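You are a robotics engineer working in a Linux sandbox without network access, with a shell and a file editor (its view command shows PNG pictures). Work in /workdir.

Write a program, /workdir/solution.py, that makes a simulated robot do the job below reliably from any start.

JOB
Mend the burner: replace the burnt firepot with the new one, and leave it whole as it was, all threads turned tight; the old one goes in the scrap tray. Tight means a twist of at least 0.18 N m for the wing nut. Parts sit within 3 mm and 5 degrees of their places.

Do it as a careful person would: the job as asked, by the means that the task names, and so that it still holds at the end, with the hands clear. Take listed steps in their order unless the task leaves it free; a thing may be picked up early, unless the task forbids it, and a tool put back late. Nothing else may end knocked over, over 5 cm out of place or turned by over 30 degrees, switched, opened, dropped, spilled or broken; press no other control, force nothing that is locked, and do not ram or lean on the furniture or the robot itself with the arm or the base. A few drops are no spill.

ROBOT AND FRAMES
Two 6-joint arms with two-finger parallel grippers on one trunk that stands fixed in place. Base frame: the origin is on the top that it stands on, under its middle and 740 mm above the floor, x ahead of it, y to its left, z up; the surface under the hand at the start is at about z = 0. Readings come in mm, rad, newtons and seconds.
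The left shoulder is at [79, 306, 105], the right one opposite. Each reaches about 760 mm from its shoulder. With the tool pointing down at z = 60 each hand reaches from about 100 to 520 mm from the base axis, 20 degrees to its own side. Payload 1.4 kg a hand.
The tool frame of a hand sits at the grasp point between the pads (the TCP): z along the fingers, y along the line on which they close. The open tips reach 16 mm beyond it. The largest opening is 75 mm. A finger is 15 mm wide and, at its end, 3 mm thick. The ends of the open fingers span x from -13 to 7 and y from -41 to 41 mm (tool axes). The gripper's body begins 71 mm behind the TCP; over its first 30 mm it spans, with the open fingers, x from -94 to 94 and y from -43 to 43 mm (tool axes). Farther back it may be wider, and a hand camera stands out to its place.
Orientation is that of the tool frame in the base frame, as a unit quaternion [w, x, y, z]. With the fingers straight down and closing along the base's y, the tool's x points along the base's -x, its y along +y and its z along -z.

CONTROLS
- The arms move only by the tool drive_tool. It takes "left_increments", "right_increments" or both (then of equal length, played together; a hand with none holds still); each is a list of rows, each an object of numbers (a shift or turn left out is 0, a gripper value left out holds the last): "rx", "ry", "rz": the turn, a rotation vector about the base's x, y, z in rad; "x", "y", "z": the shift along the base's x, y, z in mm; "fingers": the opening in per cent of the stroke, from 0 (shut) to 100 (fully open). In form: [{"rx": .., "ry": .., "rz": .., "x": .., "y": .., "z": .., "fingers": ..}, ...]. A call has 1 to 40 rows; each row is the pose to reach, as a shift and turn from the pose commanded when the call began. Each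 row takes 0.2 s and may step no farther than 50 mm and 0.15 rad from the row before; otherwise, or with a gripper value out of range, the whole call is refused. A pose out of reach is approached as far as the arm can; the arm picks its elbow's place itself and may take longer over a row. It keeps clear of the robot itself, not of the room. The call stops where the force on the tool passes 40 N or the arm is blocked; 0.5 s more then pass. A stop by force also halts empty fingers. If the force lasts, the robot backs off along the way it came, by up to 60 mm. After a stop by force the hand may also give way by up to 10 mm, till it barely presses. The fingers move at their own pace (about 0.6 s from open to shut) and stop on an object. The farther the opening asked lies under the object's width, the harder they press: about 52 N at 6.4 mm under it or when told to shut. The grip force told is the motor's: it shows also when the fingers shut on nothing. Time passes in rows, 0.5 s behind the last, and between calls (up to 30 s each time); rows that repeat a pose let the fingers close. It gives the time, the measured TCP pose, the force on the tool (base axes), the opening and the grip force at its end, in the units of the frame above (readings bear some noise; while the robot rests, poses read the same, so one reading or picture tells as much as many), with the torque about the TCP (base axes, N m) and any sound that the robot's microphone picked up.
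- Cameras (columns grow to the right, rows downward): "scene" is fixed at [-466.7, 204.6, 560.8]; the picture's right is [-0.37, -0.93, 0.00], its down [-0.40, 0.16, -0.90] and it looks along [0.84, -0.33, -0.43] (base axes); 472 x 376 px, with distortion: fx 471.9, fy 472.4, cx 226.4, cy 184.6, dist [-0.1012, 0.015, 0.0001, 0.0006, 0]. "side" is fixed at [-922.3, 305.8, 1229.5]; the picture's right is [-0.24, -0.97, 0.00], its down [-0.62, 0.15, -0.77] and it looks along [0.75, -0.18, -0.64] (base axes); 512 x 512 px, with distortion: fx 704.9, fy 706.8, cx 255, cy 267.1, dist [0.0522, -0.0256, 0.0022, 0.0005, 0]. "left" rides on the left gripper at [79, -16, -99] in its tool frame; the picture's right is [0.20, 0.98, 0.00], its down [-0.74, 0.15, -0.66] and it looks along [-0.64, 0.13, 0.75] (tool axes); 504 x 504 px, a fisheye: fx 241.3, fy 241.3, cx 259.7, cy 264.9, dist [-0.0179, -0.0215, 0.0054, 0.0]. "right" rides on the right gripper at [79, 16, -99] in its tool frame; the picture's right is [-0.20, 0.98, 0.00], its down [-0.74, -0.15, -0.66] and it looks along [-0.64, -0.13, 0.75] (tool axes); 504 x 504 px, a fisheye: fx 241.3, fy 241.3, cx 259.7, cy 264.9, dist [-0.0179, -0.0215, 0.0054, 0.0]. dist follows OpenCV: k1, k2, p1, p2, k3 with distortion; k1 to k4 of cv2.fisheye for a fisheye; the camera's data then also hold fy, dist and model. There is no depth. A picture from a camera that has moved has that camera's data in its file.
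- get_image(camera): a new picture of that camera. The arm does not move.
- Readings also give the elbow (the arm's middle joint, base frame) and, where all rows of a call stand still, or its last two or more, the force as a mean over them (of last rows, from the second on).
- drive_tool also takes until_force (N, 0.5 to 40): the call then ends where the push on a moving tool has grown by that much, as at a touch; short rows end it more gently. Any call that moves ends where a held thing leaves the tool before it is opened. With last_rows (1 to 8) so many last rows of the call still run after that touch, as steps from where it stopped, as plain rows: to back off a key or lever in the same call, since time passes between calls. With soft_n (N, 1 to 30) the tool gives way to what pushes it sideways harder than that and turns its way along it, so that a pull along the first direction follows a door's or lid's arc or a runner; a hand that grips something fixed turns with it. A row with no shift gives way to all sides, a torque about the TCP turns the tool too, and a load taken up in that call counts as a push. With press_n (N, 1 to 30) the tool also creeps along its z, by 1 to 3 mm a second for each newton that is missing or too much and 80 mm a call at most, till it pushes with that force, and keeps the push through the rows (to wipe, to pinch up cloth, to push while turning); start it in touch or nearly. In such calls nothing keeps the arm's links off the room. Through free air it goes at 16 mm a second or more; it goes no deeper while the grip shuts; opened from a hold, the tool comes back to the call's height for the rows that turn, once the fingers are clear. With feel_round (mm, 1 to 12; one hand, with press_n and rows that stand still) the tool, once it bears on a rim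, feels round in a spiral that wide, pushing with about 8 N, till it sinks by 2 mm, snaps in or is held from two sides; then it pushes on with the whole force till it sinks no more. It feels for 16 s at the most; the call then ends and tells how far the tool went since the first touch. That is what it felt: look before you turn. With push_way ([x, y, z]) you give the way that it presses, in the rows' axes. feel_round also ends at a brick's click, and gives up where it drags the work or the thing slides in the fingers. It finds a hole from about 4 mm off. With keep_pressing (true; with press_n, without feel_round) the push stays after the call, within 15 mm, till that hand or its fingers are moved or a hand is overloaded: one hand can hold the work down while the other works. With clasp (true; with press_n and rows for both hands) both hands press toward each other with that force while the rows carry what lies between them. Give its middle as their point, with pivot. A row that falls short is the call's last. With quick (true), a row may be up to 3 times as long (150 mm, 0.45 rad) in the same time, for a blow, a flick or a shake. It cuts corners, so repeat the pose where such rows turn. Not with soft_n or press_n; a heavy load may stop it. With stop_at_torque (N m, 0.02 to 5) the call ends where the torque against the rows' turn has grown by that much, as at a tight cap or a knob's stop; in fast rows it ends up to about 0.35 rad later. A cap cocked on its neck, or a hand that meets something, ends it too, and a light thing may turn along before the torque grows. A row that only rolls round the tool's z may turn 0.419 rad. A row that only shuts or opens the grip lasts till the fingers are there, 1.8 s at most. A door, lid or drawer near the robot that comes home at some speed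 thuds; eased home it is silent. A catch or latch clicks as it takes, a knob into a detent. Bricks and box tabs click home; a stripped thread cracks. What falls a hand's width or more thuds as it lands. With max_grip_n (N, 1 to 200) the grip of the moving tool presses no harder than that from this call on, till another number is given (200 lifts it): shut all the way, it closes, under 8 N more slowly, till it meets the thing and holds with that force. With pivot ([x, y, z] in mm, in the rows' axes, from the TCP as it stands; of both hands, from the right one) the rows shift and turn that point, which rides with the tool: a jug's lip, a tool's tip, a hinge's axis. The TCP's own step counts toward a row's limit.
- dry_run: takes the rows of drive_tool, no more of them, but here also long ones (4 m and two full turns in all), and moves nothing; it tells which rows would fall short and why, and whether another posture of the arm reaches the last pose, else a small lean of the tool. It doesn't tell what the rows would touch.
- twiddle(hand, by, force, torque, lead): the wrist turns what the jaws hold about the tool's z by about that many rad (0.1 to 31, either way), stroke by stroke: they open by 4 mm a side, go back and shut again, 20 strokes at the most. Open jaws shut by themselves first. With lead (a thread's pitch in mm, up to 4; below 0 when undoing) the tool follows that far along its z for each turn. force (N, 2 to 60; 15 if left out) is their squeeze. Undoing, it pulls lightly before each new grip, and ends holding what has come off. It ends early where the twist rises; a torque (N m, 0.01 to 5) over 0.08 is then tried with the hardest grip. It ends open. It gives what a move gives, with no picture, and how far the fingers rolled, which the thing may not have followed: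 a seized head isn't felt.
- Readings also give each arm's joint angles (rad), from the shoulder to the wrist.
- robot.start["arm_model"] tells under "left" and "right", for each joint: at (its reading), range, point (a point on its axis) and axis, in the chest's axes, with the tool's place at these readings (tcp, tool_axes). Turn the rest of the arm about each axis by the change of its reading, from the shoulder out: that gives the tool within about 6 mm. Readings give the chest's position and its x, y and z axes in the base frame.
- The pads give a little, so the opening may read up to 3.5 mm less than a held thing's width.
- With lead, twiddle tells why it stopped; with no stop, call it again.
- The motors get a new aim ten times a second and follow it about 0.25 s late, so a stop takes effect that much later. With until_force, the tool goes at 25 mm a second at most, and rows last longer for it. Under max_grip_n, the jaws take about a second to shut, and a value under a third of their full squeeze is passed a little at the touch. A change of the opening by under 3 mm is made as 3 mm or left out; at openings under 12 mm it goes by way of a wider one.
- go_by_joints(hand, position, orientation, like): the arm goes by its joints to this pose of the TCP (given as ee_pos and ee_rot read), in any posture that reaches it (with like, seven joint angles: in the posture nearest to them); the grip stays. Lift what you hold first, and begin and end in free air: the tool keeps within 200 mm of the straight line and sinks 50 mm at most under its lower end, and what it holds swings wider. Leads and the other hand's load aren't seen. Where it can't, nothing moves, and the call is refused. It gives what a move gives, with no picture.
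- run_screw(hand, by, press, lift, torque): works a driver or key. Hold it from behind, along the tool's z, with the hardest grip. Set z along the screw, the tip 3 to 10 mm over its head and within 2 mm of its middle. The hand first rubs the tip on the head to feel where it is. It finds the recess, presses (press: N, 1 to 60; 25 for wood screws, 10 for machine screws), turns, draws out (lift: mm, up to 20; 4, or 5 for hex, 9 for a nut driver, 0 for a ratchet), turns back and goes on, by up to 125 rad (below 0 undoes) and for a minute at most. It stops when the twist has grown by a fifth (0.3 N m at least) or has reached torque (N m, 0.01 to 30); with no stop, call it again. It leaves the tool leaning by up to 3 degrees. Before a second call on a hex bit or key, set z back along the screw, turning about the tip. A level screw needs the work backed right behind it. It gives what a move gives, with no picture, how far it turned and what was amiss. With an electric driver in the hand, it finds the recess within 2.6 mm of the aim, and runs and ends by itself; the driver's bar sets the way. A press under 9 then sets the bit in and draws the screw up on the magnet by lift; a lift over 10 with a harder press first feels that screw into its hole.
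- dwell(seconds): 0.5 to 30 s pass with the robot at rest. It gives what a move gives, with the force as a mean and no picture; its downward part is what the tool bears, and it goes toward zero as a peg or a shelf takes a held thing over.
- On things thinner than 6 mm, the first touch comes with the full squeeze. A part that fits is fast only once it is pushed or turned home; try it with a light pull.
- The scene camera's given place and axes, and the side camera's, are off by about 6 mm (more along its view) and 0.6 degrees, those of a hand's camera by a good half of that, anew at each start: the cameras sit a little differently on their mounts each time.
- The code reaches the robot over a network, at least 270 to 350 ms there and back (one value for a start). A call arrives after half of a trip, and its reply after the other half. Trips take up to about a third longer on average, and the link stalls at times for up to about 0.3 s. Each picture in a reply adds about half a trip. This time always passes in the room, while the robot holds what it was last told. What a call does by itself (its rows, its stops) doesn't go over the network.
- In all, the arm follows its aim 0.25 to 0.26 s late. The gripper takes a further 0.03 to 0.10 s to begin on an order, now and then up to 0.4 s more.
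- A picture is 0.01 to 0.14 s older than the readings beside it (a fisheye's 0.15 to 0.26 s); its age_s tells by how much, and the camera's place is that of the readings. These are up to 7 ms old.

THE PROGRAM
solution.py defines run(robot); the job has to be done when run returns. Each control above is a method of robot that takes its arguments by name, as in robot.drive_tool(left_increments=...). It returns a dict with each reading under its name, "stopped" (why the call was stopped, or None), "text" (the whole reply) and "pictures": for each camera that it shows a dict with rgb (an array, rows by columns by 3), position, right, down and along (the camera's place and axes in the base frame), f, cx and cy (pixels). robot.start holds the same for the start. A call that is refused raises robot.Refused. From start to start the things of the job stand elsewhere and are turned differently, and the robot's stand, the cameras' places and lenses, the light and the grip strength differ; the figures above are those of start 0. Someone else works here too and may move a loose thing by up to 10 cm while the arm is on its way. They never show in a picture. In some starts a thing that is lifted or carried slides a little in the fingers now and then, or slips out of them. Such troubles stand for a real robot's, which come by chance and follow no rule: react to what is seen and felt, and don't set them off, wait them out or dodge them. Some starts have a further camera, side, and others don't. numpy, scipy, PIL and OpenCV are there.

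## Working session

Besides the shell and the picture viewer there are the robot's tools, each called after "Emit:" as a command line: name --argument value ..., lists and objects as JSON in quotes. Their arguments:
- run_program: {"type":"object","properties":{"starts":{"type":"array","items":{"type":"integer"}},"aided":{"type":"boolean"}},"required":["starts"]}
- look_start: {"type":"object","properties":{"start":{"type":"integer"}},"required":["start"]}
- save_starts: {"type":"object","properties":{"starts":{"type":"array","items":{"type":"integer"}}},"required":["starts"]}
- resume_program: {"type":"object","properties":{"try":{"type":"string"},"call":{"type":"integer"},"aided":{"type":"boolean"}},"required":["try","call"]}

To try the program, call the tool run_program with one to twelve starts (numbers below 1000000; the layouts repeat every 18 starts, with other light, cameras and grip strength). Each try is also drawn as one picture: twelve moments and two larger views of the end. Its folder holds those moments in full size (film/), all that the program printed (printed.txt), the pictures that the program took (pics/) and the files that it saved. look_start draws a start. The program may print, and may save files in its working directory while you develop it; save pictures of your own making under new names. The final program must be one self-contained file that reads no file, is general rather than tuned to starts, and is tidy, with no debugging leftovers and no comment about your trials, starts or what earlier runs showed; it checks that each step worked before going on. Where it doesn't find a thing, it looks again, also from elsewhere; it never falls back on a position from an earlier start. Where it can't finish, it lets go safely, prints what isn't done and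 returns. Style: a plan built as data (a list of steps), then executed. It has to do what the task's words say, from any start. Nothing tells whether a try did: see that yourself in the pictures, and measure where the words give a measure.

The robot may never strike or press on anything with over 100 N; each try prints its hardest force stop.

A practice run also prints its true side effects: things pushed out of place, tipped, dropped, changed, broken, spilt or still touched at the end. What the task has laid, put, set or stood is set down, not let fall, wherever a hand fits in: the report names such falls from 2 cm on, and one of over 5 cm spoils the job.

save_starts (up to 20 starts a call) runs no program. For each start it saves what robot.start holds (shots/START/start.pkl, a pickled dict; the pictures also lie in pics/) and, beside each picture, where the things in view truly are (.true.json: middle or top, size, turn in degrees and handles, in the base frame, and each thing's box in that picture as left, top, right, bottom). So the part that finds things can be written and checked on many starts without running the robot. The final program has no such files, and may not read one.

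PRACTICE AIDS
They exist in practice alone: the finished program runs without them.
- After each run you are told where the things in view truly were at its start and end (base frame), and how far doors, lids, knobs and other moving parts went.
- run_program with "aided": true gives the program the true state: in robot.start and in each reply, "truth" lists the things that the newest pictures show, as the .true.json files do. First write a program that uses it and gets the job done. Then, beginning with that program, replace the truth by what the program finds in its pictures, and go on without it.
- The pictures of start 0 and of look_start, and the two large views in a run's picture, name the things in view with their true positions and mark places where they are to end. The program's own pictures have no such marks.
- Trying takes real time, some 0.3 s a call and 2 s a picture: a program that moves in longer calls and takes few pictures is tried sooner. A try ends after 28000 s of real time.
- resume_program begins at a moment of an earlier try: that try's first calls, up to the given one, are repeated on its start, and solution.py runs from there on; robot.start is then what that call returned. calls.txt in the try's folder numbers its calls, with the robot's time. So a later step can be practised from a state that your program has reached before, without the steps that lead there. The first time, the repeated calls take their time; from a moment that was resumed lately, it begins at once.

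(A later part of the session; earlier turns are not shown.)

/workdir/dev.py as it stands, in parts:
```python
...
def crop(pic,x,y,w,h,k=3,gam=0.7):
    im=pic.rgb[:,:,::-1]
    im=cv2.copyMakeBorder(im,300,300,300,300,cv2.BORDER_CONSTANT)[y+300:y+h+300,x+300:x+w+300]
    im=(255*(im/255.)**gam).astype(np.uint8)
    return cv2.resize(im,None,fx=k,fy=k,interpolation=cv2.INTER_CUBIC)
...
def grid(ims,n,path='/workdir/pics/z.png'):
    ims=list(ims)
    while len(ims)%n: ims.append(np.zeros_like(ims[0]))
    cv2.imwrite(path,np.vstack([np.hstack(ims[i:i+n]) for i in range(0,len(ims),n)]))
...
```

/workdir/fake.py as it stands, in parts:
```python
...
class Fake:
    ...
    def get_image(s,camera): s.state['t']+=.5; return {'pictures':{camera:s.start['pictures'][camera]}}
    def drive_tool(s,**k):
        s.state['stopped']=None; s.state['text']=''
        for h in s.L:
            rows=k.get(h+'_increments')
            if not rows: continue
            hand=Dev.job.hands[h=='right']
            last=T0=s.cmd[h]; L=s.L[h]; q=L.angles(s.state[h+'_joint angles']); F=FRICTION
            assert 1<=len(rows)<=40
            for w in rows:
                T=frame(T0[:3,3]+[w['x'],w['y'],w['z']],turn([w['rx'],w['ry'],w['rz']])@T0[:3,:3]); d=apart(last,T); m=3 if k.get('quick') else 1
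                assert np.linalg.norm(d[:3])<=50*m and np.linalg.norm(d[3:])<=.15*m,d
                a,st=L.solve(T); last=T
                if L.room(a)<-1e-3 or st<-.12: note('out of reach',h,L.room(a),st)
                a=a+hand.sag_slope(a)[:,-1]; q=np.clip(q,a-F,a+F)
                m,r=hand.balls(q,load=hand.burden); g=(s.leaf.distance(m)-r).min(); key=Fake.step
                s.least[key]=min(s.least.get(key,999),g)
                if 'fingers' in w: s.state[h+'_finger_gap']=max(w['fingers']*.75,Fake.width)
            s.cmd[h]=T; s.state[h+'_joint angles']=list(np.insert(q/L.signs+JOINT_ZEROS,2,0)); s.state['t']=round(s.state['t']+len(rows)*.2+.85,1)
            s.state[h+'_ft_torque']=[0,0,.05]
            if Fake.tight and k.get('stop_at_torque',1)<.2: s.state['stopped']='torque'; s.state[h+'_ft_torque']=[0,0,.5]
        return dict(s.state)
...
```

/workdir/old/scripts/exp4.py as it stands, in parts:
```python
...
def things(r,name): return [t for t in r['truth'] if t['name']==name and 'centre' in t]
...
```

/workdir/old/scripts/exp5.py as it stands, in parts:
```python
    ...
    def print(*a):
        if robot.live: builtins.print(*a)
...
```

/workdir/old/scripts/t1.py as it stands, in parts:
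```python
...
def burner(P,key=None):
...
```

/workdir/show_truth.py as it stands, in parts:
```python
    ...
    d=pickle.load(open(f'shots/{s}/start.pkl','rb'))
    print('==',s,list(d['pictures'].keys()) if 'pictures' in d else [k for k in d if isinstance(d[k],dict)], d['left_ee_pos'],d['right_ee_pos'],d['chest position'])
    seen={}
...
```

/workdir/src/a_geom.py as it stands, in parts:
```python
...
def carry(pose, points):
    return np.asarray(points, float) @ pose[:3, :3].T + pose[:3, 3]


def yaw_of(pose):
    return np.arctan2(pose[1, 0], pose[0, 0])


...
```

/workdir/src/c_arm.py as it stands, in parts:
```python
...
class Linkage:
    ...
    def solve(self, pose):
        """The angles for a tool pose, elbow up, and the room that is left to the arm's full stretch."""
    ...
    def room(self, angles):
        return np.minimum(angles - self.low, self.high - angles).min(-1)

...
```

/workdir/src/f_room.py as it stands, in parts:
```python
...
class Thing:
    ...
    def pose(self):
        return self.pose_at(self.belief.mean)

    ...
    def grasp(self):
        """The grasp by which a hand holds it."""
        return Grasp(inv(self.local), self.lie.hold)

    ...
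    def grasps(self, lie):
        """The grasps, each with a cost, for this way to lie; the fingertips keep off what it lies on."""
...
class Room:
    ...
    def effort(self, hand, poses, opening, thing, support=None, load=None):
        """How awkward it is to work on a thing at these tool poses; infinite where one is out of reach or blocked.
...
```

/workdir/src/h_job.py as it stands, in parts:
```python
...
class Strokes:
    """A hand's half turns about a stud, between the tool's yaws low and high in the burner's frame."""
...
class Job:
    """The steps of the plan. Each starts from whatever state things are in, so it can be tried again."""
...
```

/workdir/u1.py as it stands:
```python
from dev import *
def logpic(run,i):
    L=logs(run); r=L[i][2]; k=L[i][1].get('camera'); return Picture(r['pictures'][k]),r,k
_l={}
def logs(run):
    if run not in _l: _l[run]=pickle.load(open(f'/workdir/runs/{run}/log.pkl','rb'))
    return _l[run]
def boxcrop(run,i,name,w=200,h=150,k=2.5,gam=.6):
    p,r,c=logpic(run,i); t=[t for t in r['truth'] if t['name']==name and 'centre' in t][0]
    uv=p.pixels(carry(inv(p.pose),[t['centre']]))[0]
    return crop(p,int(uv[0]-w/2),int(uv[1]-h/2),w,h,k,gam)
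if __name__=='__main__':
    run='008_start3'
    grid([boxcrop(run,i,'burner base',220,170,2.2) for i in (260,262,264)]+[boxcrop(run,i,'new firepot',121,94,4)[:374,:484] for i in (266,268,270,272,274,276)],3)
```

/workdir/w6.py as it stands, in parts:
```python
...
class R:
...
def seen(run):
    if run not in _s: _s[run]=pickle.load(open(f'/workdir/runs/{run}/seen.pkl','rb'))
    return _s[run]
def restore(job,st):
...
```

```bash
cd /workdir; export OMP_NUM_THREADS=1 OPENBLAS_NUM_THREADS=1; cat > /tmp/a.py <<'E'
from w6 import *
run='014_start11'; L=logs(run)
ims=[]
for i in (179,184,198,203):
    p,r,c=logpic(run,i); ims.append(crop(p,0,0,504,504,1.2))
    print(i,r['left_ee_pos'],r['left_joint angles'],r['left_elbow'])
for t in L[198][2]['truth']: print({k:v for k,v in t.items() if k in('name','centre','yaw','tilt','size')})
for i in range(180,210):
    if L[i][0]=='drive_tool': print(i,L[i][2]['text'][:150].replace('\n',' '))
grid(ims,2)
E
PYTHONPATH=. python /tmp/a.py | cut -c1-220
```

```text
Traceback (most recent call last):
  File "/tmp/a.py", line 1, in <module>
    from w6 import *
  File "/workdir/w6.py", line 1, in <module>
    from u1 import *
  File "/workdir/u1.py", line 1, in <module>
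    from dev import *
  File "/workdir/dev.py", line 1, in <module>
    import numpy as np, cv2, json, pickle, glob, sys, time, os
ModuleNotFoundError: No module named 'cv2'
```

View /workdir/pics/z.png

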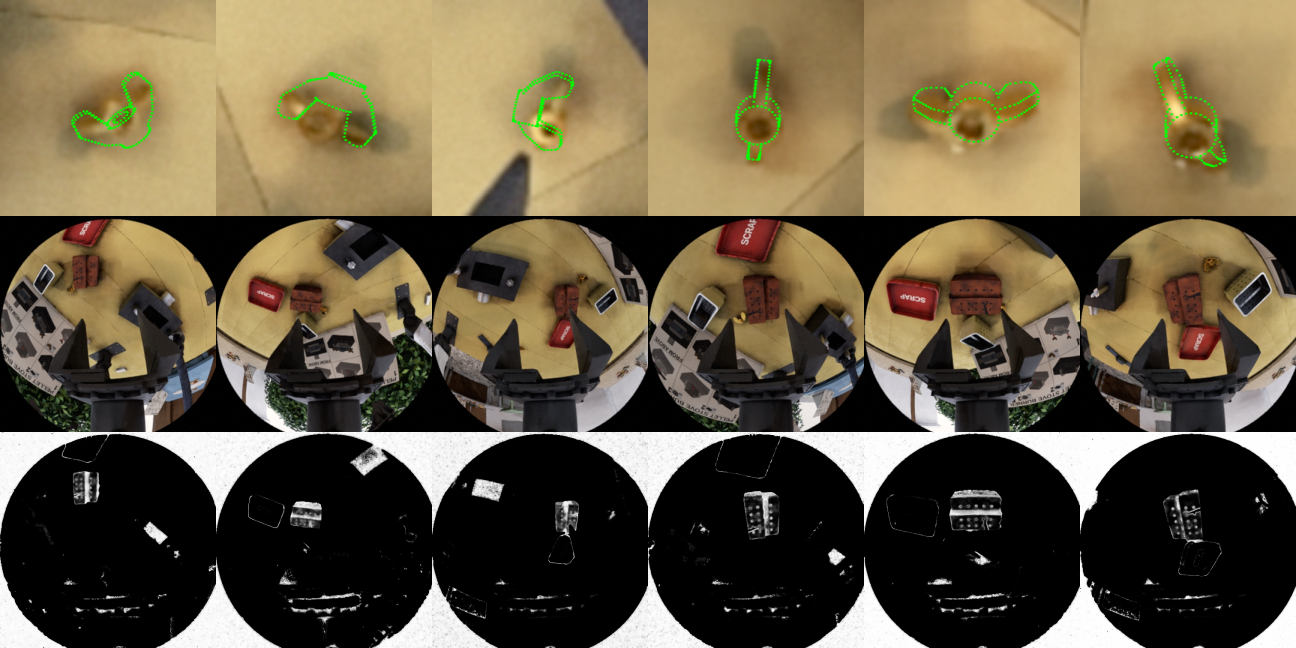

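```bash
cd /workdir; cat > py <<'E'
#!/bin/bash
export OMP_NUM_THREADS=1 OPENBLAS_NUM_THREADS=1 PYTHONPATH=$PYTHONPATH:/workdir
cd /workdir; exec python "$@"
E
chmod +x py; ./py /tmp/a.py | cut -c1-220
```

```text
Traceback (most recent call last):
  File "/tmp/a.py", line 6, in <module>
    print(i,r['left_ee_pos'],r['left_joint angles'],r['left_elbow'])
            ~^^^^^^^^^^^^^^^
KeyError: 'left_ee_pos'
```

View /workdir/pics/z.png

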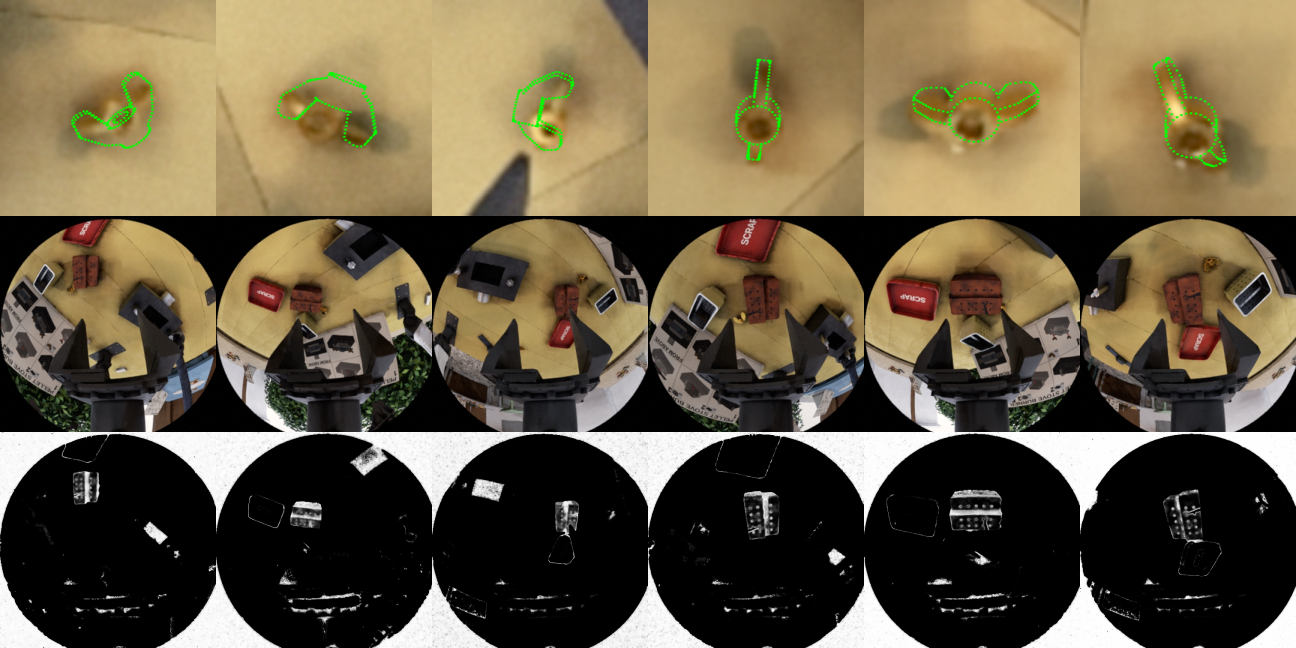

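```bash
cd /workdir; sed -i "s/print(i,r\['left_ee_pos'\].*/r=L[i-1][2] if 'left_ee_pos' in L[i-1][2] else L[i-2][2]; print(i,r['left_ee_pos'],r['left_joint angles'],r['left_elbow'])/" /tmp/a.py; ./py /tmp/a.py | cut -c1-220
```

```text
179 [328.3, 61.4, 79.7] [0.824, 0.426, 0.0, 1.484, 1.229, 1.559, -1.004] [148.0, 205.0, 345.1]
184 [327.6, 60.4, 66.0] [0.831, 0.398, 0.0, 1.578, 1.126, 1.566, -1.002] [142.1, 210.1, 348.0]
198 [325.5, 62.0, 60.6] [0.834, 0.38, 0.0, 1.623, 1.084, 1.571, -0.998] [139.3, 212.9, 349.8]
203 [325.4, 62.0, 60.5] [0.84, 0.379, 0.0, 1.628, 1.08, 1.58, -0.998] [138.0, 213.0, 350.0]
{'name': 'burner base', 'centre': [220.0, 113.0, 48.0], 'size': [180.0, 134.0, 95.0], 'yaw': -48.0, 'tilt': 0}
{'name': 'new firepot', 'centre': [456.0, -126.0, 30.0], 'size': [90.0, 54.0, 60.0], 'yaw': -167.0, 'tilt': 0}
{'name': 'baffle bar', 'centre': [326.0, 62.0, 10.0], 'size': [164.0, 28.0, 20.0], 'yaw': -102.0, 'tilt': 0}
{'name': 'wing nut', 'centre': [420.0, 127.0, 11.0], 'size': [38.0, 15.0, 22.0], 'yaw': 60.0, 'tilt': 0}
{'name': 'wing nut', 'centre': [296.0, -97.0, 11.0], 'size': [38.0, 15.0, 22.0], 'yaw': 30.0, 'tilt': 0}
{'name': 'burnt firepot', 'centre': [209.0, 102.0, 52.0], 'size': [90.0, 54.0, 60.0], 'yaw': -48.0, 'tilt': 0}
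{'name': 'scrap tray', 'size': [124.0, 94.0], 'yaw': -20.0}
{'name': 'scrap tray', 'centre': [610.0, 112.0, 11.0], 'size': [130.0, 100.0, 22.0], 'yaw': -20.0, 'tilt': 0}
{'name': 'leaflet', 'centre': [419.0, 356.0, 133.0], 'size': [420.0, 193.0, 265.0], 'yaw': -1.0, 'tilt': 0}
180 t: 463.8 left_ee_pos: [327.2, 59.5, 66.9] left_ee_rot: [0.019, 0.794, 0.608, 0.003] left_force: [2.6, -2.3, 14.4] left_ft_torque: [0.14, 0.32, 0.03] l
181 t: 464.9 left_ee_pos: [327.6, 60.3, 66.5] left_ee_rot: [0.02, 0.794, 0.608, 0.002] left_force: [0.0, -4.9, 15.6] left_ft_torque: [0.24, 0.34, 0.07] le
182 t: 466.0 left_ee_pos: [327.5, 60.4, 66.3] left_ee_rot: [0.021, 0.793, 0.609, 0.002] left_force: [-1.2, -3.9, 18.8] left_ft_torque: [0.22, 0.37, 0.11] 
183 t: 467.2 left_ee_pos: [327.6, 60.4, 66.0] left_ee_rot: [0.021, 0.793, 0.609, -0.002] left_force: [-0.3, -3.1, 20.1] left_ft_torque: [0.22, 0.41, 0.1] 
185 t: 469.2 left_ee_pos: [326.8, 60.0, 66.2] left_ee_rot: [0.024, 0.793, 0.608, 0.001] left_force: [0.8, -2.0, 22.4] left_ft_torque: [0.18, 0.49, 0.03] l
186 t: 470.5 left_ee_pos: [326.8, 60.0, 66.2] left_ee_rot: [0.025, 0.795, 0.606, 0.007] left_force: [-0.1, -2.5, 22.5] left_ft_torque: [0.18, 0.5, 0.06] l
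187 t: 471.6 left_ee_pos: [327.0, 60.4, 66.1] left_ee_rot: [0.025, 0.795, 0.606, 0.007] left_force: [-1.8, -3.5, 23.2] left_ft_torque: [0.26, 0.51, 0.08] 
188 t: 472.9 left_ee_pos: [327.1, 60.5, 66.0] left_ee_rot: [0.026, 0.795, 0.607, 0.002] left_force: [-2.4, -3.3, 23.5] left_ft_torque: [0.23, 0.45, 0.1] l
190 t: 475.0 left_ee_pos: [326.8, 60.5, 66.0] left_ee_rot: [0.026, 0.793, 0.609, 0.003] left_force: [-2.5, -0.1, 22.5] left_ft_torque: [0.22, 0.46, 0.01] 
191 t: 476.1 left_ee_pos: [327.3, 60.5, 65.7] left_ee_rot: [0.026, 0.793, 0.609, 0.003] left_force: [-3.4, -1.3, 23.5] left_ft_torque: [0.23, 0.5, -0.03] 
192 t: 477.2 left_ee_pos: [327.3, 60.5, 65.6] left_ee_rot: [0.026, 0.793, 0.609, 0.003] left_force: [-3.5, -1.8, 24.8] left_ft_torque: [0.26, 0.45, -0.02]
193 t: 478.4 left_ee_pos: [327.3, 60.5, 65.5] left_ee_rot: [0.026, 0.793, 0.609, 0.001] left_force: [-4.1, -0.2, 23.7] left_ft_torque: [0.23, 0.44, 0.05] 
194 t: 480.2 left_ee_pos: [325.4, 62.0, 60.6] left_ee_rot: [0.027, 0.793, 0.608, 0.003] left_force: [-4.2, 1.4, 30.9] left_ft_torque: [0.1, 0.59, -0.01] l
195 t: 481.5 left_ee_pos: [325.5, 62.1, 60.7] left_ee_rot: [0.027, 0.793, 0.608, 0.002] left_force: [-3.4, -2.6, 31.6] left_ft_torque: [0.18, 0.58, 0.04] 
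196 t: 482.8 left_ee_pos: [325.5, 62.0, 60.8] left_ee_rot: [0.028, 0.793, 0.608, 0.003] left_force: [-3.1, -1.3, 29.7] left_ft_torque: [0.17, 0.58, 0.09] 
197 t: 484.2 left_ee_pos: [325.5, 62.0, 60.6] left_ee_rot: [0.027, 0.793, 0.608, 0.002] left_force: [-5.4, 0.4, 29.6] left_ft_torque: [0.13, 0.56, 0.05] l
199 t: 486.8 left_ee_pos: [325.0, 61.8, 60.7] left_ee_rot: [0.028, 0.794, 0.607, 0.009] left_force: [-3.4, -1.4, 31.4] left_ft_torque: [0.17, 0.66, 0.07] 
200 t: 488.6 left_ee_pos: [324.9, 61.6, 60.7] left_ee_rot: [0.028, 0.795, 0.607, 0.011] left_force: [-4.0, 0.4, 30.9] left_ft_torque: [0.16, 0.62, 0.05] l
201 t: 490.6 left_ee_pos: [325.1, 61.8, 60.6] left_ee_rot: [0.027, 0.795, 0.607, 0.011] left_force: [-4.8, -0.1, 32.2] left_ft_torque: [0.27, 0.56, 0.03] 
202 t: 492.5 left_ee_pos: [325.4, 62.0, 60.5] left_ee_rot: [0.028, 0.794, 0.607, 0.007] left_force: [-5.0, -1.7, 32.8] left_ft_torque: [0.22, 0.59, 0.03] 
204 t: 495.1 left_ee_pos: [325.1, 61.9, 60.5] left_ee_rot: [0.029, 0.794, 0.607, 0.007] left_force: [-1.4, -2.6, 34.3] left_ft_torque: [0.24, 0.75, 0.01] 
205 t: 497.0 left_ee_pos: [325.3, 61.9, 60.4] left_ee_rot: [0.027, 0.794, 0.607, 0.006] left_force: [-5.6, 0.8, 32.9] left_ft_torque: [0.14, 0.58, -0.01] 
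206 t: 498.9 left_ee_pos: [325.3, 62.0, 60.4] left_ee_rot: [0.028, 0.793, 0.609, 0.007] left_force: [-4.4, 0.6, 32.7] left_ft_torque: [0.25, 0.7, -0.06] l
207 t: 500.8 left_ee_pos: [325.3, 61.9, 60.4] left_ee_rot: [0.027, 0.793, 0.608, 0.006] left_force: [-4.8, -0.5, 33.9] left_ft_torque: [0.17, 0.65, 0.02] 
208 t: 502.2 left_ee_pos: [324.2, 62.1, 60.1] left_ee_rot: [0.025, 0.793, 0.608, 0.006] left_force: [-5.1, -0.7, 35.1] left_mean force: [-5.08, -0.6, 34.0
209 t: 503.7 left_ee_pos: [309.3, 66.0, 59.2] left_ee_rot: [0.0, 0.794, 0.608, -0.009] left_force: [-7.4, -1.2, 34.3] left_mean force: [-7.02, -1.05, 33.9
```

View /workdir/pics/z.png

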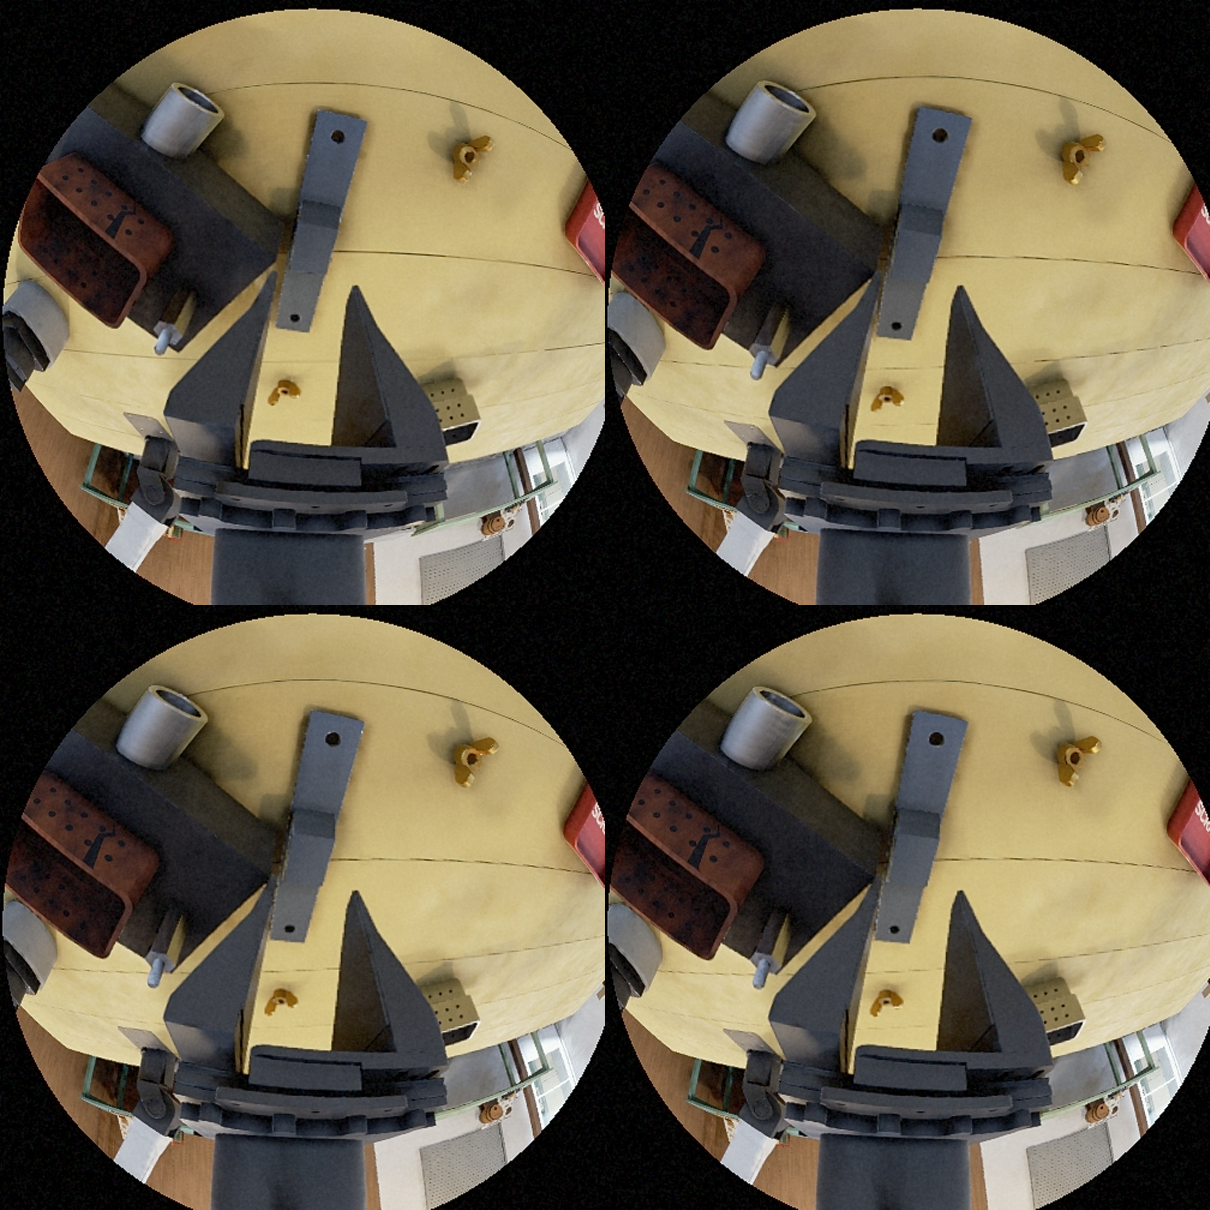

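```bash
cd /workdir; for s in 38 42 46; do echo == $s; grep -nE "TESTDROP|track_down|!!|STOP" runs/014_start$s/notes.txt | cut -c1-190 | head -42; done
```

```text
== 38
171:153 392     TESTDROP second nut [312.7 -140.1 127.4 100.4 1.6] in burner [81.7 -7.1 125.8 167.2 1.5]
172:155 395     !! Trouble('the right arm was test drop')
182:165 409   track_down second nut True reach 200 [344.0 -149.5 11.6 61.8 116.0] inb [111 24 6] lie (116, 0) err [-1 7 -0 2] tilt115 cpu5.2
189:171 427   track_down second nut True reach 50 [345.1 -149.1 11.6 61.5 116.0] inb [111 25 6] lie (116, 0) err [-0 7 -0 1] tilt115 cpu4.3
198:174 436      !! Trouble("the second nut wasn't in sight")
208:184 454   track_down second nut True reach 200 [344.7 -149.5 11.6 63.0 116.0] inb [111 25 6] lie (116, 0) err [-0 7 -0 3] tilt115 cpu5.5
215:190 471   track_down second nut True reach 50 [345.3 -148.9 11.6 59.5 116.0] inb [111 26 6] lie (116, 0) err [-0 7 -0 -1] tilt115 cpu4.6
224:193 480      !! Trouble("the second nut wasn't in sight")
234:203 498   track_down second nut True reach 200 [344.4 -149.6 11.6 62.0 116.0] inb [111 25 6] lie (116, 0) err [-1 7 -0 2] tilt115 cpu4.8
241:209 516   track_down second nut True reach 50 [343.9 -149.7 11.6 62.1 116.0] inb [111 25 6] lie (116, 0) err [-1 7 -0 2] tilt115 cpu4.1
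250:212 524      !! Trouble("the second nut wasn't in sight")
260:222 543   track_down second nut True reach 200 [344.2 -149.0 11.6 60.5 116.0] inb [110 25 6] lie (116, 0) err [-1 7 -0 1] tilt115 cpu5.6
267:228 561   track_down second nut True reach 50 [343.5 -149.3 11.6 60.8 116.0] inb [111 25 6] lie (116, 0) err [-2 7 -0 1] tilt115 cpu4.9
276:231 570      !! Trouble("the second nut wasn't in sight")
286:241 589   track_down second nut True reach 200 [343.8 -149.3 11.6 60.4 116.0] inb [111 25 6] lie (116, 0) err [-1 7 -0 0] tilt115 cpu8.1
293:247 610   track_down second nut True reach 50 [343.6 -149.7 11.6 61.3 116.0] inb [111 24 7] lie (116, 0) err [-2 6 -0 1] tilt115 cpu5.7
302:250 620      !! Trouble("the second nut wasn't in sight")
== 42
247:215 489   TESTDROP new pot [380.9 -192.9 132.5 -6.1 0.7] in burner [67.6 -17.3 131.2 -14.6 1.0]
248:217 492   !! Trouble('the right arm was test drop')
259:227 508    track_down new pot True reach 200 [373.1 -376.2 60.0 -168.9 180.0] inb [33 -196 31] lie (0, 180) err [-9 31 2 3] tilt78 cpu7.9
265:233 528    track_down new pot False reach 50 [373.1 -376.2 60.0 -168.9 180.0] inb [35 -196 31] lie (0, 180) err [-9 31 2 3] tilt78 cpu6.4
276:251 571    track_down new pot True reach 420 [312.3 -188.0 65.1 -171.6 178.6] inb [2 -1 35] lie (0, 180) err [-70 219 7 0] tilt78 cpu36.2
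283:257 613    track_down new pot False reach 50 [312.3 -188.0 65.1 -171.6 178.6] inb [1 -1 35] lie (0, 180) err [-70 219 7 0] tilt78 cpu6.4
284:257 613    !! Trouble("I can't find the new pot")
295:265 633    track_down new pot True reach 200 [373.6 -386.5 0.0 11.2 0.0] inb [34 -206 31] lie (0, 0) err [-8 21 2 3] tilt78 cpu7.1
300:271 652    track_down new pot False reach 50 [373.6 -386.5 0.0 11.2 0.0] inb [35 -206 31] lie (0, 0) err [-8 21 2 3] tilt78 cpu8.4
311:289 697    track_down new pot True reach 420 [312.1 -188.1 70.7 -172.1 178.8] inb [3 -1 41] lie (0, 180) err [-69 219 13 -0] tilt78 cpu33.6
318:295 739    track_down new pot False reach 50 [312.1 -188.1 70.7 -172.1 178.8] inb [2 -1 41] lie (0, 180) err [-69 219 13 -0] tilt78 cpu5.9
319:295 739    !! Trouble("I can't find the new pot")
330:303 760    track_down new pot True reach 200 [373.7 -377.3 0.0 10.1 0.0] inb [36 -197 31] lie (0, 0) err [-8 30 2 2] tilt78 cpu7.1
335:309 779    track_down new pot False reach 50 [373.7 -377.3 0.0 10.1 0.0] inb [37 -197 31] lie (0, 0) err [-8 30 2 2] tilt78 cpu6.4
346:327 822    track_down new pot True reach 420 [312.6 -187.9 67.0 8.3 177.4] inb [1 -1 37] lie (0, 180) err [-71 219 9 0] tilt78 cpu37.9
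353:333 864    track_down new pot True reach 50 [308.9 -172.2 41.1 7.7 56.1] inb [1 -10 58] lie (81, 0) err [-70 210 30 -0] tilt78 cpu5.9
367:341 886      !! Trouble("the new pot wasn't in sight")
379:350 907    track_down new pot True reach 200 [308.4 -186.9 66.3 -172.3 179.0] inb [-2 0 36] lie (0, 180) err [-74 220 8 -0] tilt78 cpu7.7
386:356 927    track_down new pot True reach 50 [313.0 -150.3 65.9 7.8 111.4] inb [8 8 55] lie (81, 0) err [-65 229 27 -0] tilt78 cpu5.9
394:358 936      !! Trouble("the new pot wasn't in sight")
405:366 950    track_down new pot True reach 200 [309.0 -187.0 66.4 7.9 177.8] inb [-3 0 36] lie (0, 180) err [-74 220 8 -0] tilt78 cpu8.1
412:372 970    track_down new pot True reach 50 [313.2 -201.5 42.6 -172.2 55.8] inb [1 11 59] lie (81, 0) err [-72 230 31 -0] tilt78 cpu8.5
420:375 983      !! Trouble("the new pot wasn't in sight")
== 46
165:140 370   TESTDROP second nut [273.3 253.3 127.8 62.2 1.2] in burner [67.7 -0.5 125.8 154.1 1.4]
166:142 373   !! Trouble('the left arm was test drop')
176:152 388   track_down second nut True reach 200 [273.9 253.0 94.9 62.5 0.9] inb [68 -0 104] lie (0, 0) err [18 -4 2 -1] tilt0 cpu4.5
183:158 404   track_down second nut True reach 50 [273.7 253.2 95.1 62.6 0.6] inb [68 0 104] lie (0, 0) err [18 -4 2 -1] tilt0 cpu3.3
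269:227 517    TESTDROP old pot [437.8 249.8 140.5 -104.5 14.1] in burner [64.6 167.6 139.3 -12.5 14.2]
270:229 521    !! Trouble('the right arm was test drop')
280:240 542   track_down old pot True reach 200 [265.7 321.3 41.9 90.9 51.5] inb [-4 15 59] lie (81, 0) err [-136 118 30 22] tilt69 cpu6.3
287:246 560   track_down old pot True reach 50 [273.0 322.0 65.3 88.5 179.1] inb [0 -1 33] lie (0, 180) err [-153 115 4 19] tilt69 cpu6.3
311:271 598      STOP left stopped in row 10 (left hand): the force on the tool passed its limit at 43 N (the reading F [-3 -3 -14] tq-0.15
312:271 598      !! Trouble('the left arm was stopped in row 10 (left hand): the force on the tool passed its limit at 43 N (the readings are from after the stop); the commanded pose is now 
314:273 602  STOP left stopped in row 6 (left hand): the force on the tool passed its limit at 40 N (the readings F [-1 -5 -7] tq-0.18
315:273 602  !! Trouble('the left arm was stopped in row 6 (left hand): the force on the tool passed its limit at 40 N (the readings are from after the stop); the commanded pose is now the m
322:274 604     STOP left stopped in row 5 (left hand): the force on the tool passed its limit at 40 N (the readings F [2 -5 -6] tq-0.10
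323:274 604     !! Trouble('the left arm was stopped in row 5 (left hand): the force on the tool passed its limit at 40 N (the readings are from after the stop); the commanded pose is now th
325:276 608  STOP left stopped in row 6 (left hand): the force on the tool passed its limit at 40 N (the readings F [-2 -5 -6] tq-0.13
326:276 608  !! Trouble('the left arm was stopped in row 6 (left hand): the force on the tool passed its limit at 40 N (the readings are from after the stop); the commanded pose is now the m
334:279 615      STOP left stopped in row 6 (left hand): the held thing left the tool; the commanded pose is now the  F [1 -2 2] tq0.02
335:279 615      !! Trouble('the left arm was stopped in row 6 (left hand): the held thing left the tool; the commanded pose is now the measured one')
343:289 630   track_down old pot True reach 200 [229.0 46.1 60.0 -65.8 180.0] inb [277 -36 29] lie (0, 180) err [-196 -161 -1 45] tilt69 cpu8.5
348:295 650   track_down old pot True reach 50 [224.7 49.6 60.0 -65.6 180.0] inb [274 -41 29] lie (0, 180) err [-200 -157 -1 45] tilt69 cpu6.9
357:297 661      !! Trouble("the old pot wasn't in sight")
365:305 674   track_down old pot True reach 200 [186.0 23.4 22.3 114.1 81.0] inb [288 -52 27] lie (81, 0) err [-212 -171 -4 45] tilt69 cpu7.8
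370:311 693   track_down old pot True reach 50 [231.5 46.2 60.0 -66.5 180.0] inb [277 -34 30] lie (0, 180) err [-194 -161 -1 45] tilt69 cpu7.1
379:313 704      !! Trouble("the old pot wasn't in sight")
```

```bash
cd /workdir; ls runs/014*/seen.pkl; pgrep -fa replay; sed -n 189,200p runs/014_start38/notes.txt | cut -c1-200; cat mkset.py cs.py tcase.py | cut -c1-240; ls cases | wc -l; cat > /tmp/a.py <<'E'
from w6 import *
ims=[]
for run,idx in (('014_start38',(167,169,171,174)),('014_start42',(223,225,227,233)),('014_start46',(236,238,240,246))):
    L=logs(run)
    for i in idx:
        p,r,c=logpic(run,i); ims.append(crop(p,0,0,504,504,0.8))
grid(ims,4)
E
./py /tmp/a.py
```

```text
runs/014_start37/seen.pkl
runs/014_start44/seen.pkl
171 427   track_down second nut True reach 50 [345.1 -149.1 11.6 61.5 116.0] inb [111 25 6] lie (116, 0) err [-0 7 -0 1] tilt115 cpu4.3
171 427  lay_aside second nut
171 427   ways r3.5/71 r3.8/74 l4.5/71 
171 427   take second nut
171 427    ways r0.0/116 r0.0/116 r0.9/128 
171 427    pick second nut
171 427     come_to right second nut 57 44.38
172 434      way right vias 2 gap 8 
174 436      see second nut NO ex0.29/3/c1 d [0.0 0.0 0.0 0.0 0.0 0.0] at [345.1 -149.1 11.6 61.5 116.0] err [-0 7 -0 1] tilt115 
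174 436      !! Trouble("the second nut wasn't in sight")
174 436 recover
177 442 take_off second nut
"""Collects every search of the given runs as a small test case: pictures, state and the true pose."""
import sys
from w6 import *
MANUAL={('013_start32',k):dict(centre=np.array([0,0,11.]),yaw=0,tilt=0) for k in(0,1)}
os.makedirs('/workdir/cases',exist_ok=True)
for run in sys.argv[1:]:
    L=logs(run); last=None
    for k,T in enumerate(seen(run)['tracks']):
        name=T['name']; i=T['i']; others=[v['pose'][:3,3] for n,v in T['state']['things'].items() if 'nut' in n and n!=name and 'nut' in name]
        t=None
        for j in list(range(i,T['pictures'][0][0]-4,-1))+list(range(i,min(i+8,len(L)))):
            c=[x for x in L[j][2].get('truth',[]) if x['name']==NAMES[name] and 'centre' in x and all(norm(x['centre']-o-[0,0,11])>24 for o in others)]
            if c: t=c[0]; break
        if (run,k) in MANUAL: t=MANUAL[run,k]
        if t is None: continue
        B=next(x for j in range(i,0,-1) for x in L[j][2].get('truth',[]) if x['name']=='burner base' and 'centre' in x)
        key=(name,tuple(np.round(t['centre'])),T['reach'])
        if last is None: last=set()
        if key in last: continue
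        last.add(key)
        if run.startswith('013'): T=dict(T,colours=make(run,T['pictures'][0][0]).things[name].looks)
        pickle.dump(dict(T=T,start=L[0][2],pics=[L[c][2]['pictures'][s] for c,s,_,_ in T['pictures']],truth=t,burner=B),open(f'/workdir/cases/{run}_{k:02d}.pkl','wb'))
        print(run[4:],k,name,T['reach'],np.round(t['centre']),round(t['yaw']),t['tilt'])
    logs.__globals__['_l'].clear()
from dev import *
from w6 import R,restore,NAMES
def case(name):
    C=pickle.load(open(f'/workdir/cases/{name}.pkl','rb')); T=C['T']; job=Job(R(C['start'])); H={h.side:h for h in job.hands}; restore(job,T['state']); ps=[]
    for (call,side,geared,gap),data in zip(T['pictures'],C['pics']):
        h=H[side]; keep=h.geared,h.gap; h.geared,h.gap=geared,gap; ps.append(h.frame_picture(data)); h.geared,h.gap=keep
    part=job.things[T['name']]; part.looks=list(T['colours']); job.free_table=T['state']['free']
    B=C['burner']; TB=flat(*B['centre'][:2],np.radians(B['yaw']))@frame((0,-15,0))
    if abs(yaw_of(inv(TB)@job.burner.pose))>np.pi/2: TB=TB@flat(0,0,np.pi)
    C['place']=carry(job.burner.pose@inv(TB),C['truth']['centre']) if norm(np.array(C['truth']['centre'])-TB[:3,3])<170 else np.array(C['truth']['centre'])
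    return job,ps,part,C
def names(pat=''): return [os.path.basename(f)[:-4] for f in sorted(glob.glob('/workdir/cases/*'+pat+'*.pkl'))]
import sys
from cs import *
BEST=[]; import dev; _p=poses_in_cloud
def pic(*a):
    r=_p(*a); BEST.append(max(k[0][0] for k in r)); return r
dev.poses_in_cloud=pic
for n in [n for pat in sys.argv[1:] for n in names(pat)]:
    job,ps,part,C=case(n); t0=time.time(); T=C['T']; part.found=False
    if not hasattr(T,'fixed'):
        for p in ps[:3]:
            job.eyes.belief.fade(p.hand.part[12:],0,JITTER); job.eyes.fix_view(p,job.burner)
    if T['reach']==50 and norm(part.place-C['place'])>40 and '32_0' not in n: continue
    ok=job.eyes.track_down(ps,part,T['reach']); t=C['truth']
    print(n[9:],part.name[-3:],T['reach'],ok,'d',np.round(part.place-C['place']).astype(int),'lie',part.lie.tilt,'tilt %.0f/%d'%(np.degrees(tilt_of(part.pose)),t['tilt']),'yaw %.0f'%np.degrees(wrap(yaw_of(part.pose)-np.radians(t['yaw']),np.
45
```

View /workdir/pics/z.png

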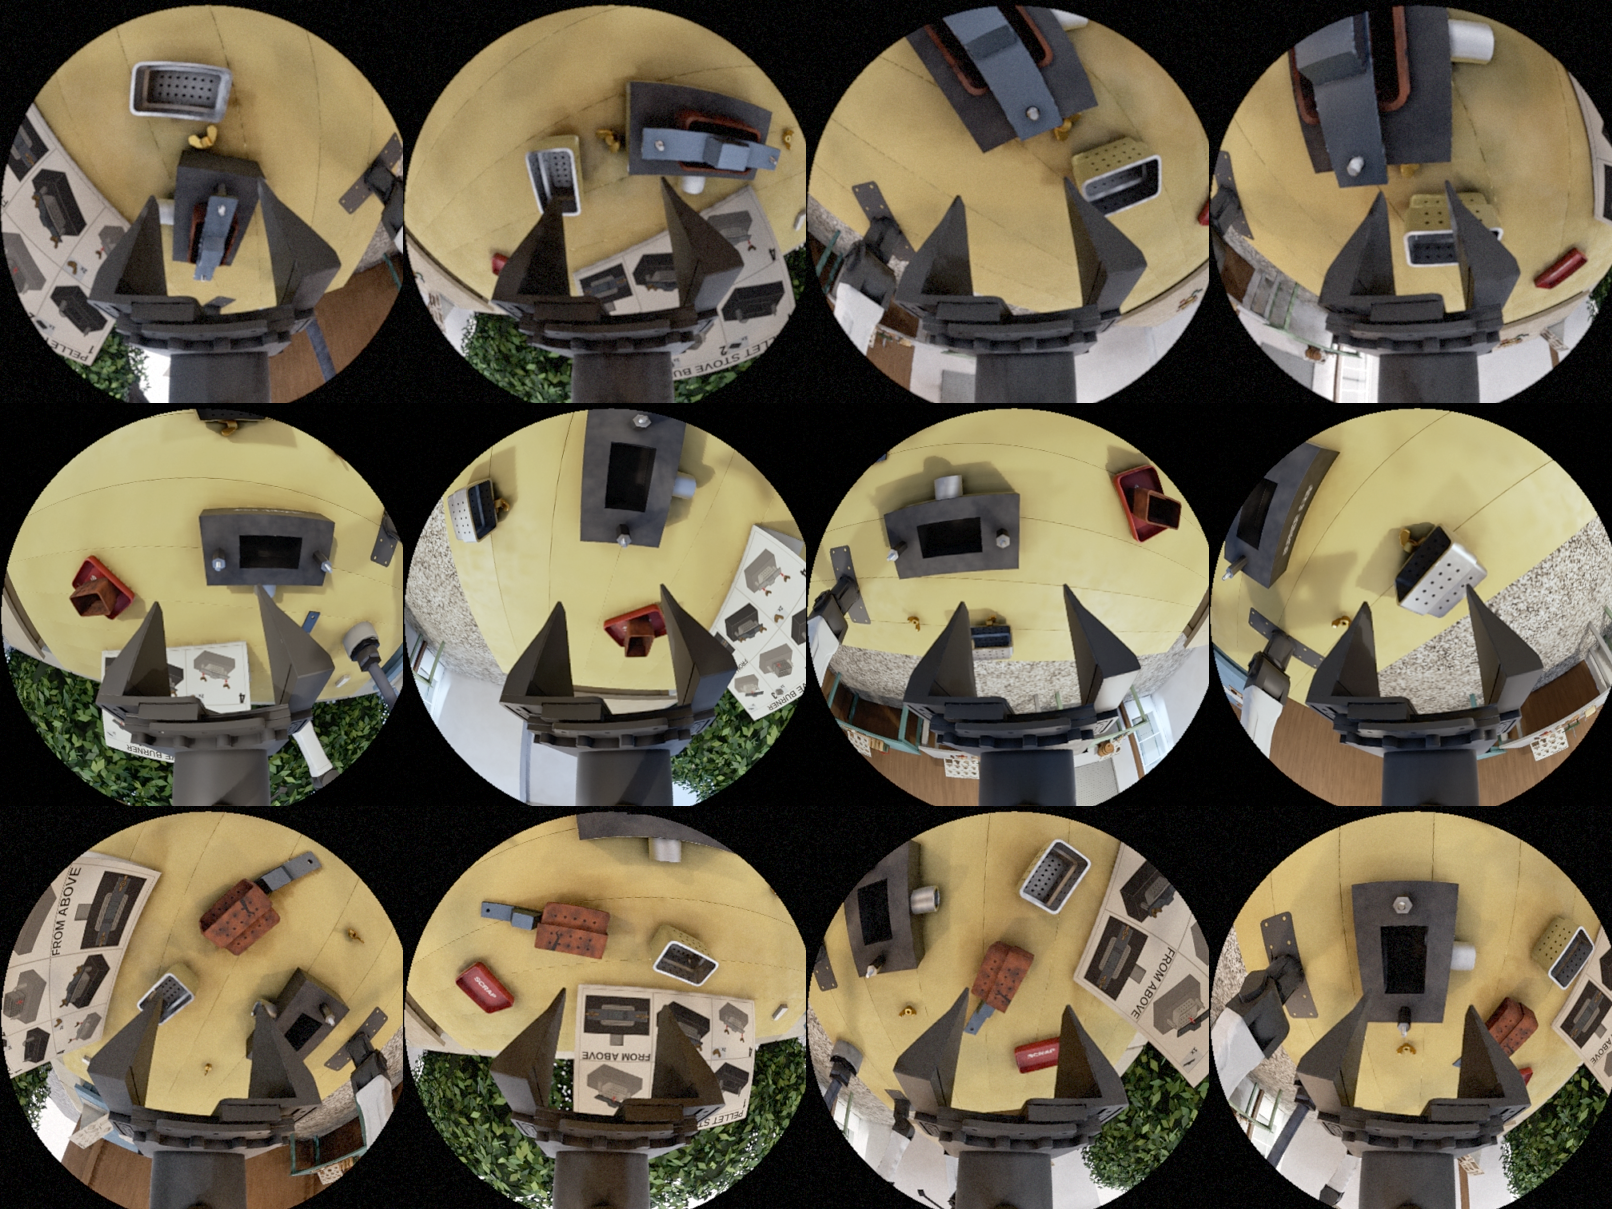

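```bash
cd /workdir; grep -nE "!!|ways|discover|mount" runs/014_start37/notes.txt | cut -c1-190 | head -20; cat > /tmp/a.py <<'E'
from w6 import *
run='014_start37'; L=logs(run); S=seen(run); print(list(S['states'].items())[0][0],[(k,v['at']) for k,v in S['states'].items()][:12])
k=[k for k,v in S['states'].items() if v['at']=='!!'][0]
job=Job(R(L[0][2])); restore(job,S['states'][k]); job.free_table=S['states'][k]['free']
nut=job.things['second nut']; seat=job.seats['second stud']
print(job.burner.pose[:3,3],np.degrees(yaw_of(job.burner.pose)),carry(job.burner.pose,[68,0,0]),job.things['leaflet'].pose[:3,3],np.degrees(yaw_of(job.things['leaflet'].pose)))
print([t for t in L[k-1][2]['truth'] if t['name']=='leaflet'])
for hand in job.hands:
    print(hand.side,job.eyes.belief.mean[hand.part[:12]],hand.linkage.low,hand.linkage.high)
    for cost,g in nut.grasps(nut.lies[0]):
        outward = carry(seat.support.pose, [seat.x, 0, 0]) - hand.linkage.foot[:3, 3]
        low = np.arctan2(outward[1], outward[0]) - yaw_of(seat.support.pose) - np.pi / 2
        st=Strokes(hand,seat,g.pose,low)
        poses = [st.pose(st.low + yaw, z) for yaw in np.linspace(0, np.pi, 9) for z in (seat.z, seat.z + 17)]
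        sol=[hand.solve(p) for p in poses]; i=np.argmin([s[1] for s in sol])
        print('%.1f'%cost,np.round(st.grasp[:3,2],2),'room %.3f'%sol[i][1],i,sol[i][0],'stretch %.3f'%hand.linkage.solve(poses[i])[1],job.room.effort(hand,poses,55,nut,job.burner))
E
./py /tmp/a.py | cut -c1-200
```

```text
2:0 0  find_mount 0.95 
3:1 2  find_mount 0.96 
17:21 43  discover burner True [395.5 170.6 1.2 -22.8 0.2] err [2 2 1 0] tilt0 cpu5.6
18:21 43  discover tray True [430.9 -176.7 -3.0 64.3 0.2] err [1 0 -12 0] tilt0 
19:21 43  discover new pot True [221.1 -54.1 -1.8 -5.8 0.1] err [-3 2 -2 0] tilt0 cpu3.5
23:21 43    ways l1.0/0 l1.0/0 l1.9/4 
28:25 63    ways l0.0/0 l0.0/0 l0.9/4 
89:71 205   ways l0.0/0 l0.0/0 l0.9/4 
101:82 226     !! Trouble('no hand reaches the place of the second nut')
106:84 229     !! Trouble('no hand reaches the place of the second nut')
111:86 232     !! Trouble('no hand reaches the place of the second nut')
116:88 235     !! Trouble('no hand reaches the place of the second nut')
121:90 238     !! Trouble('no hand reaches the place of the second nut')
126:92 241     !! Trouble('no hand reaches the place of the second nut')
0 [(0, 'wake'), (4, 'survey'), (21, 'take_off'), (68, 'taken'), (82, 'recover'), (84, 'recover'), (86, 'recover'), (88, 'recover'), (90, 'recover'), (92, 'recover'), (94, 'give_up')]Traceback (most recent call last):
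  File "/tmp/a.py", line 3, in <module>
    k=[k for k,v in S['states'].items() if v['at']=='!!'][0]
      ~~~~~~~~~~~~~~~~~~~~~~~~~~~~~~~~~~~~~~~~~~~~~~~~~~~^^^
IndexError: list index out of range
```

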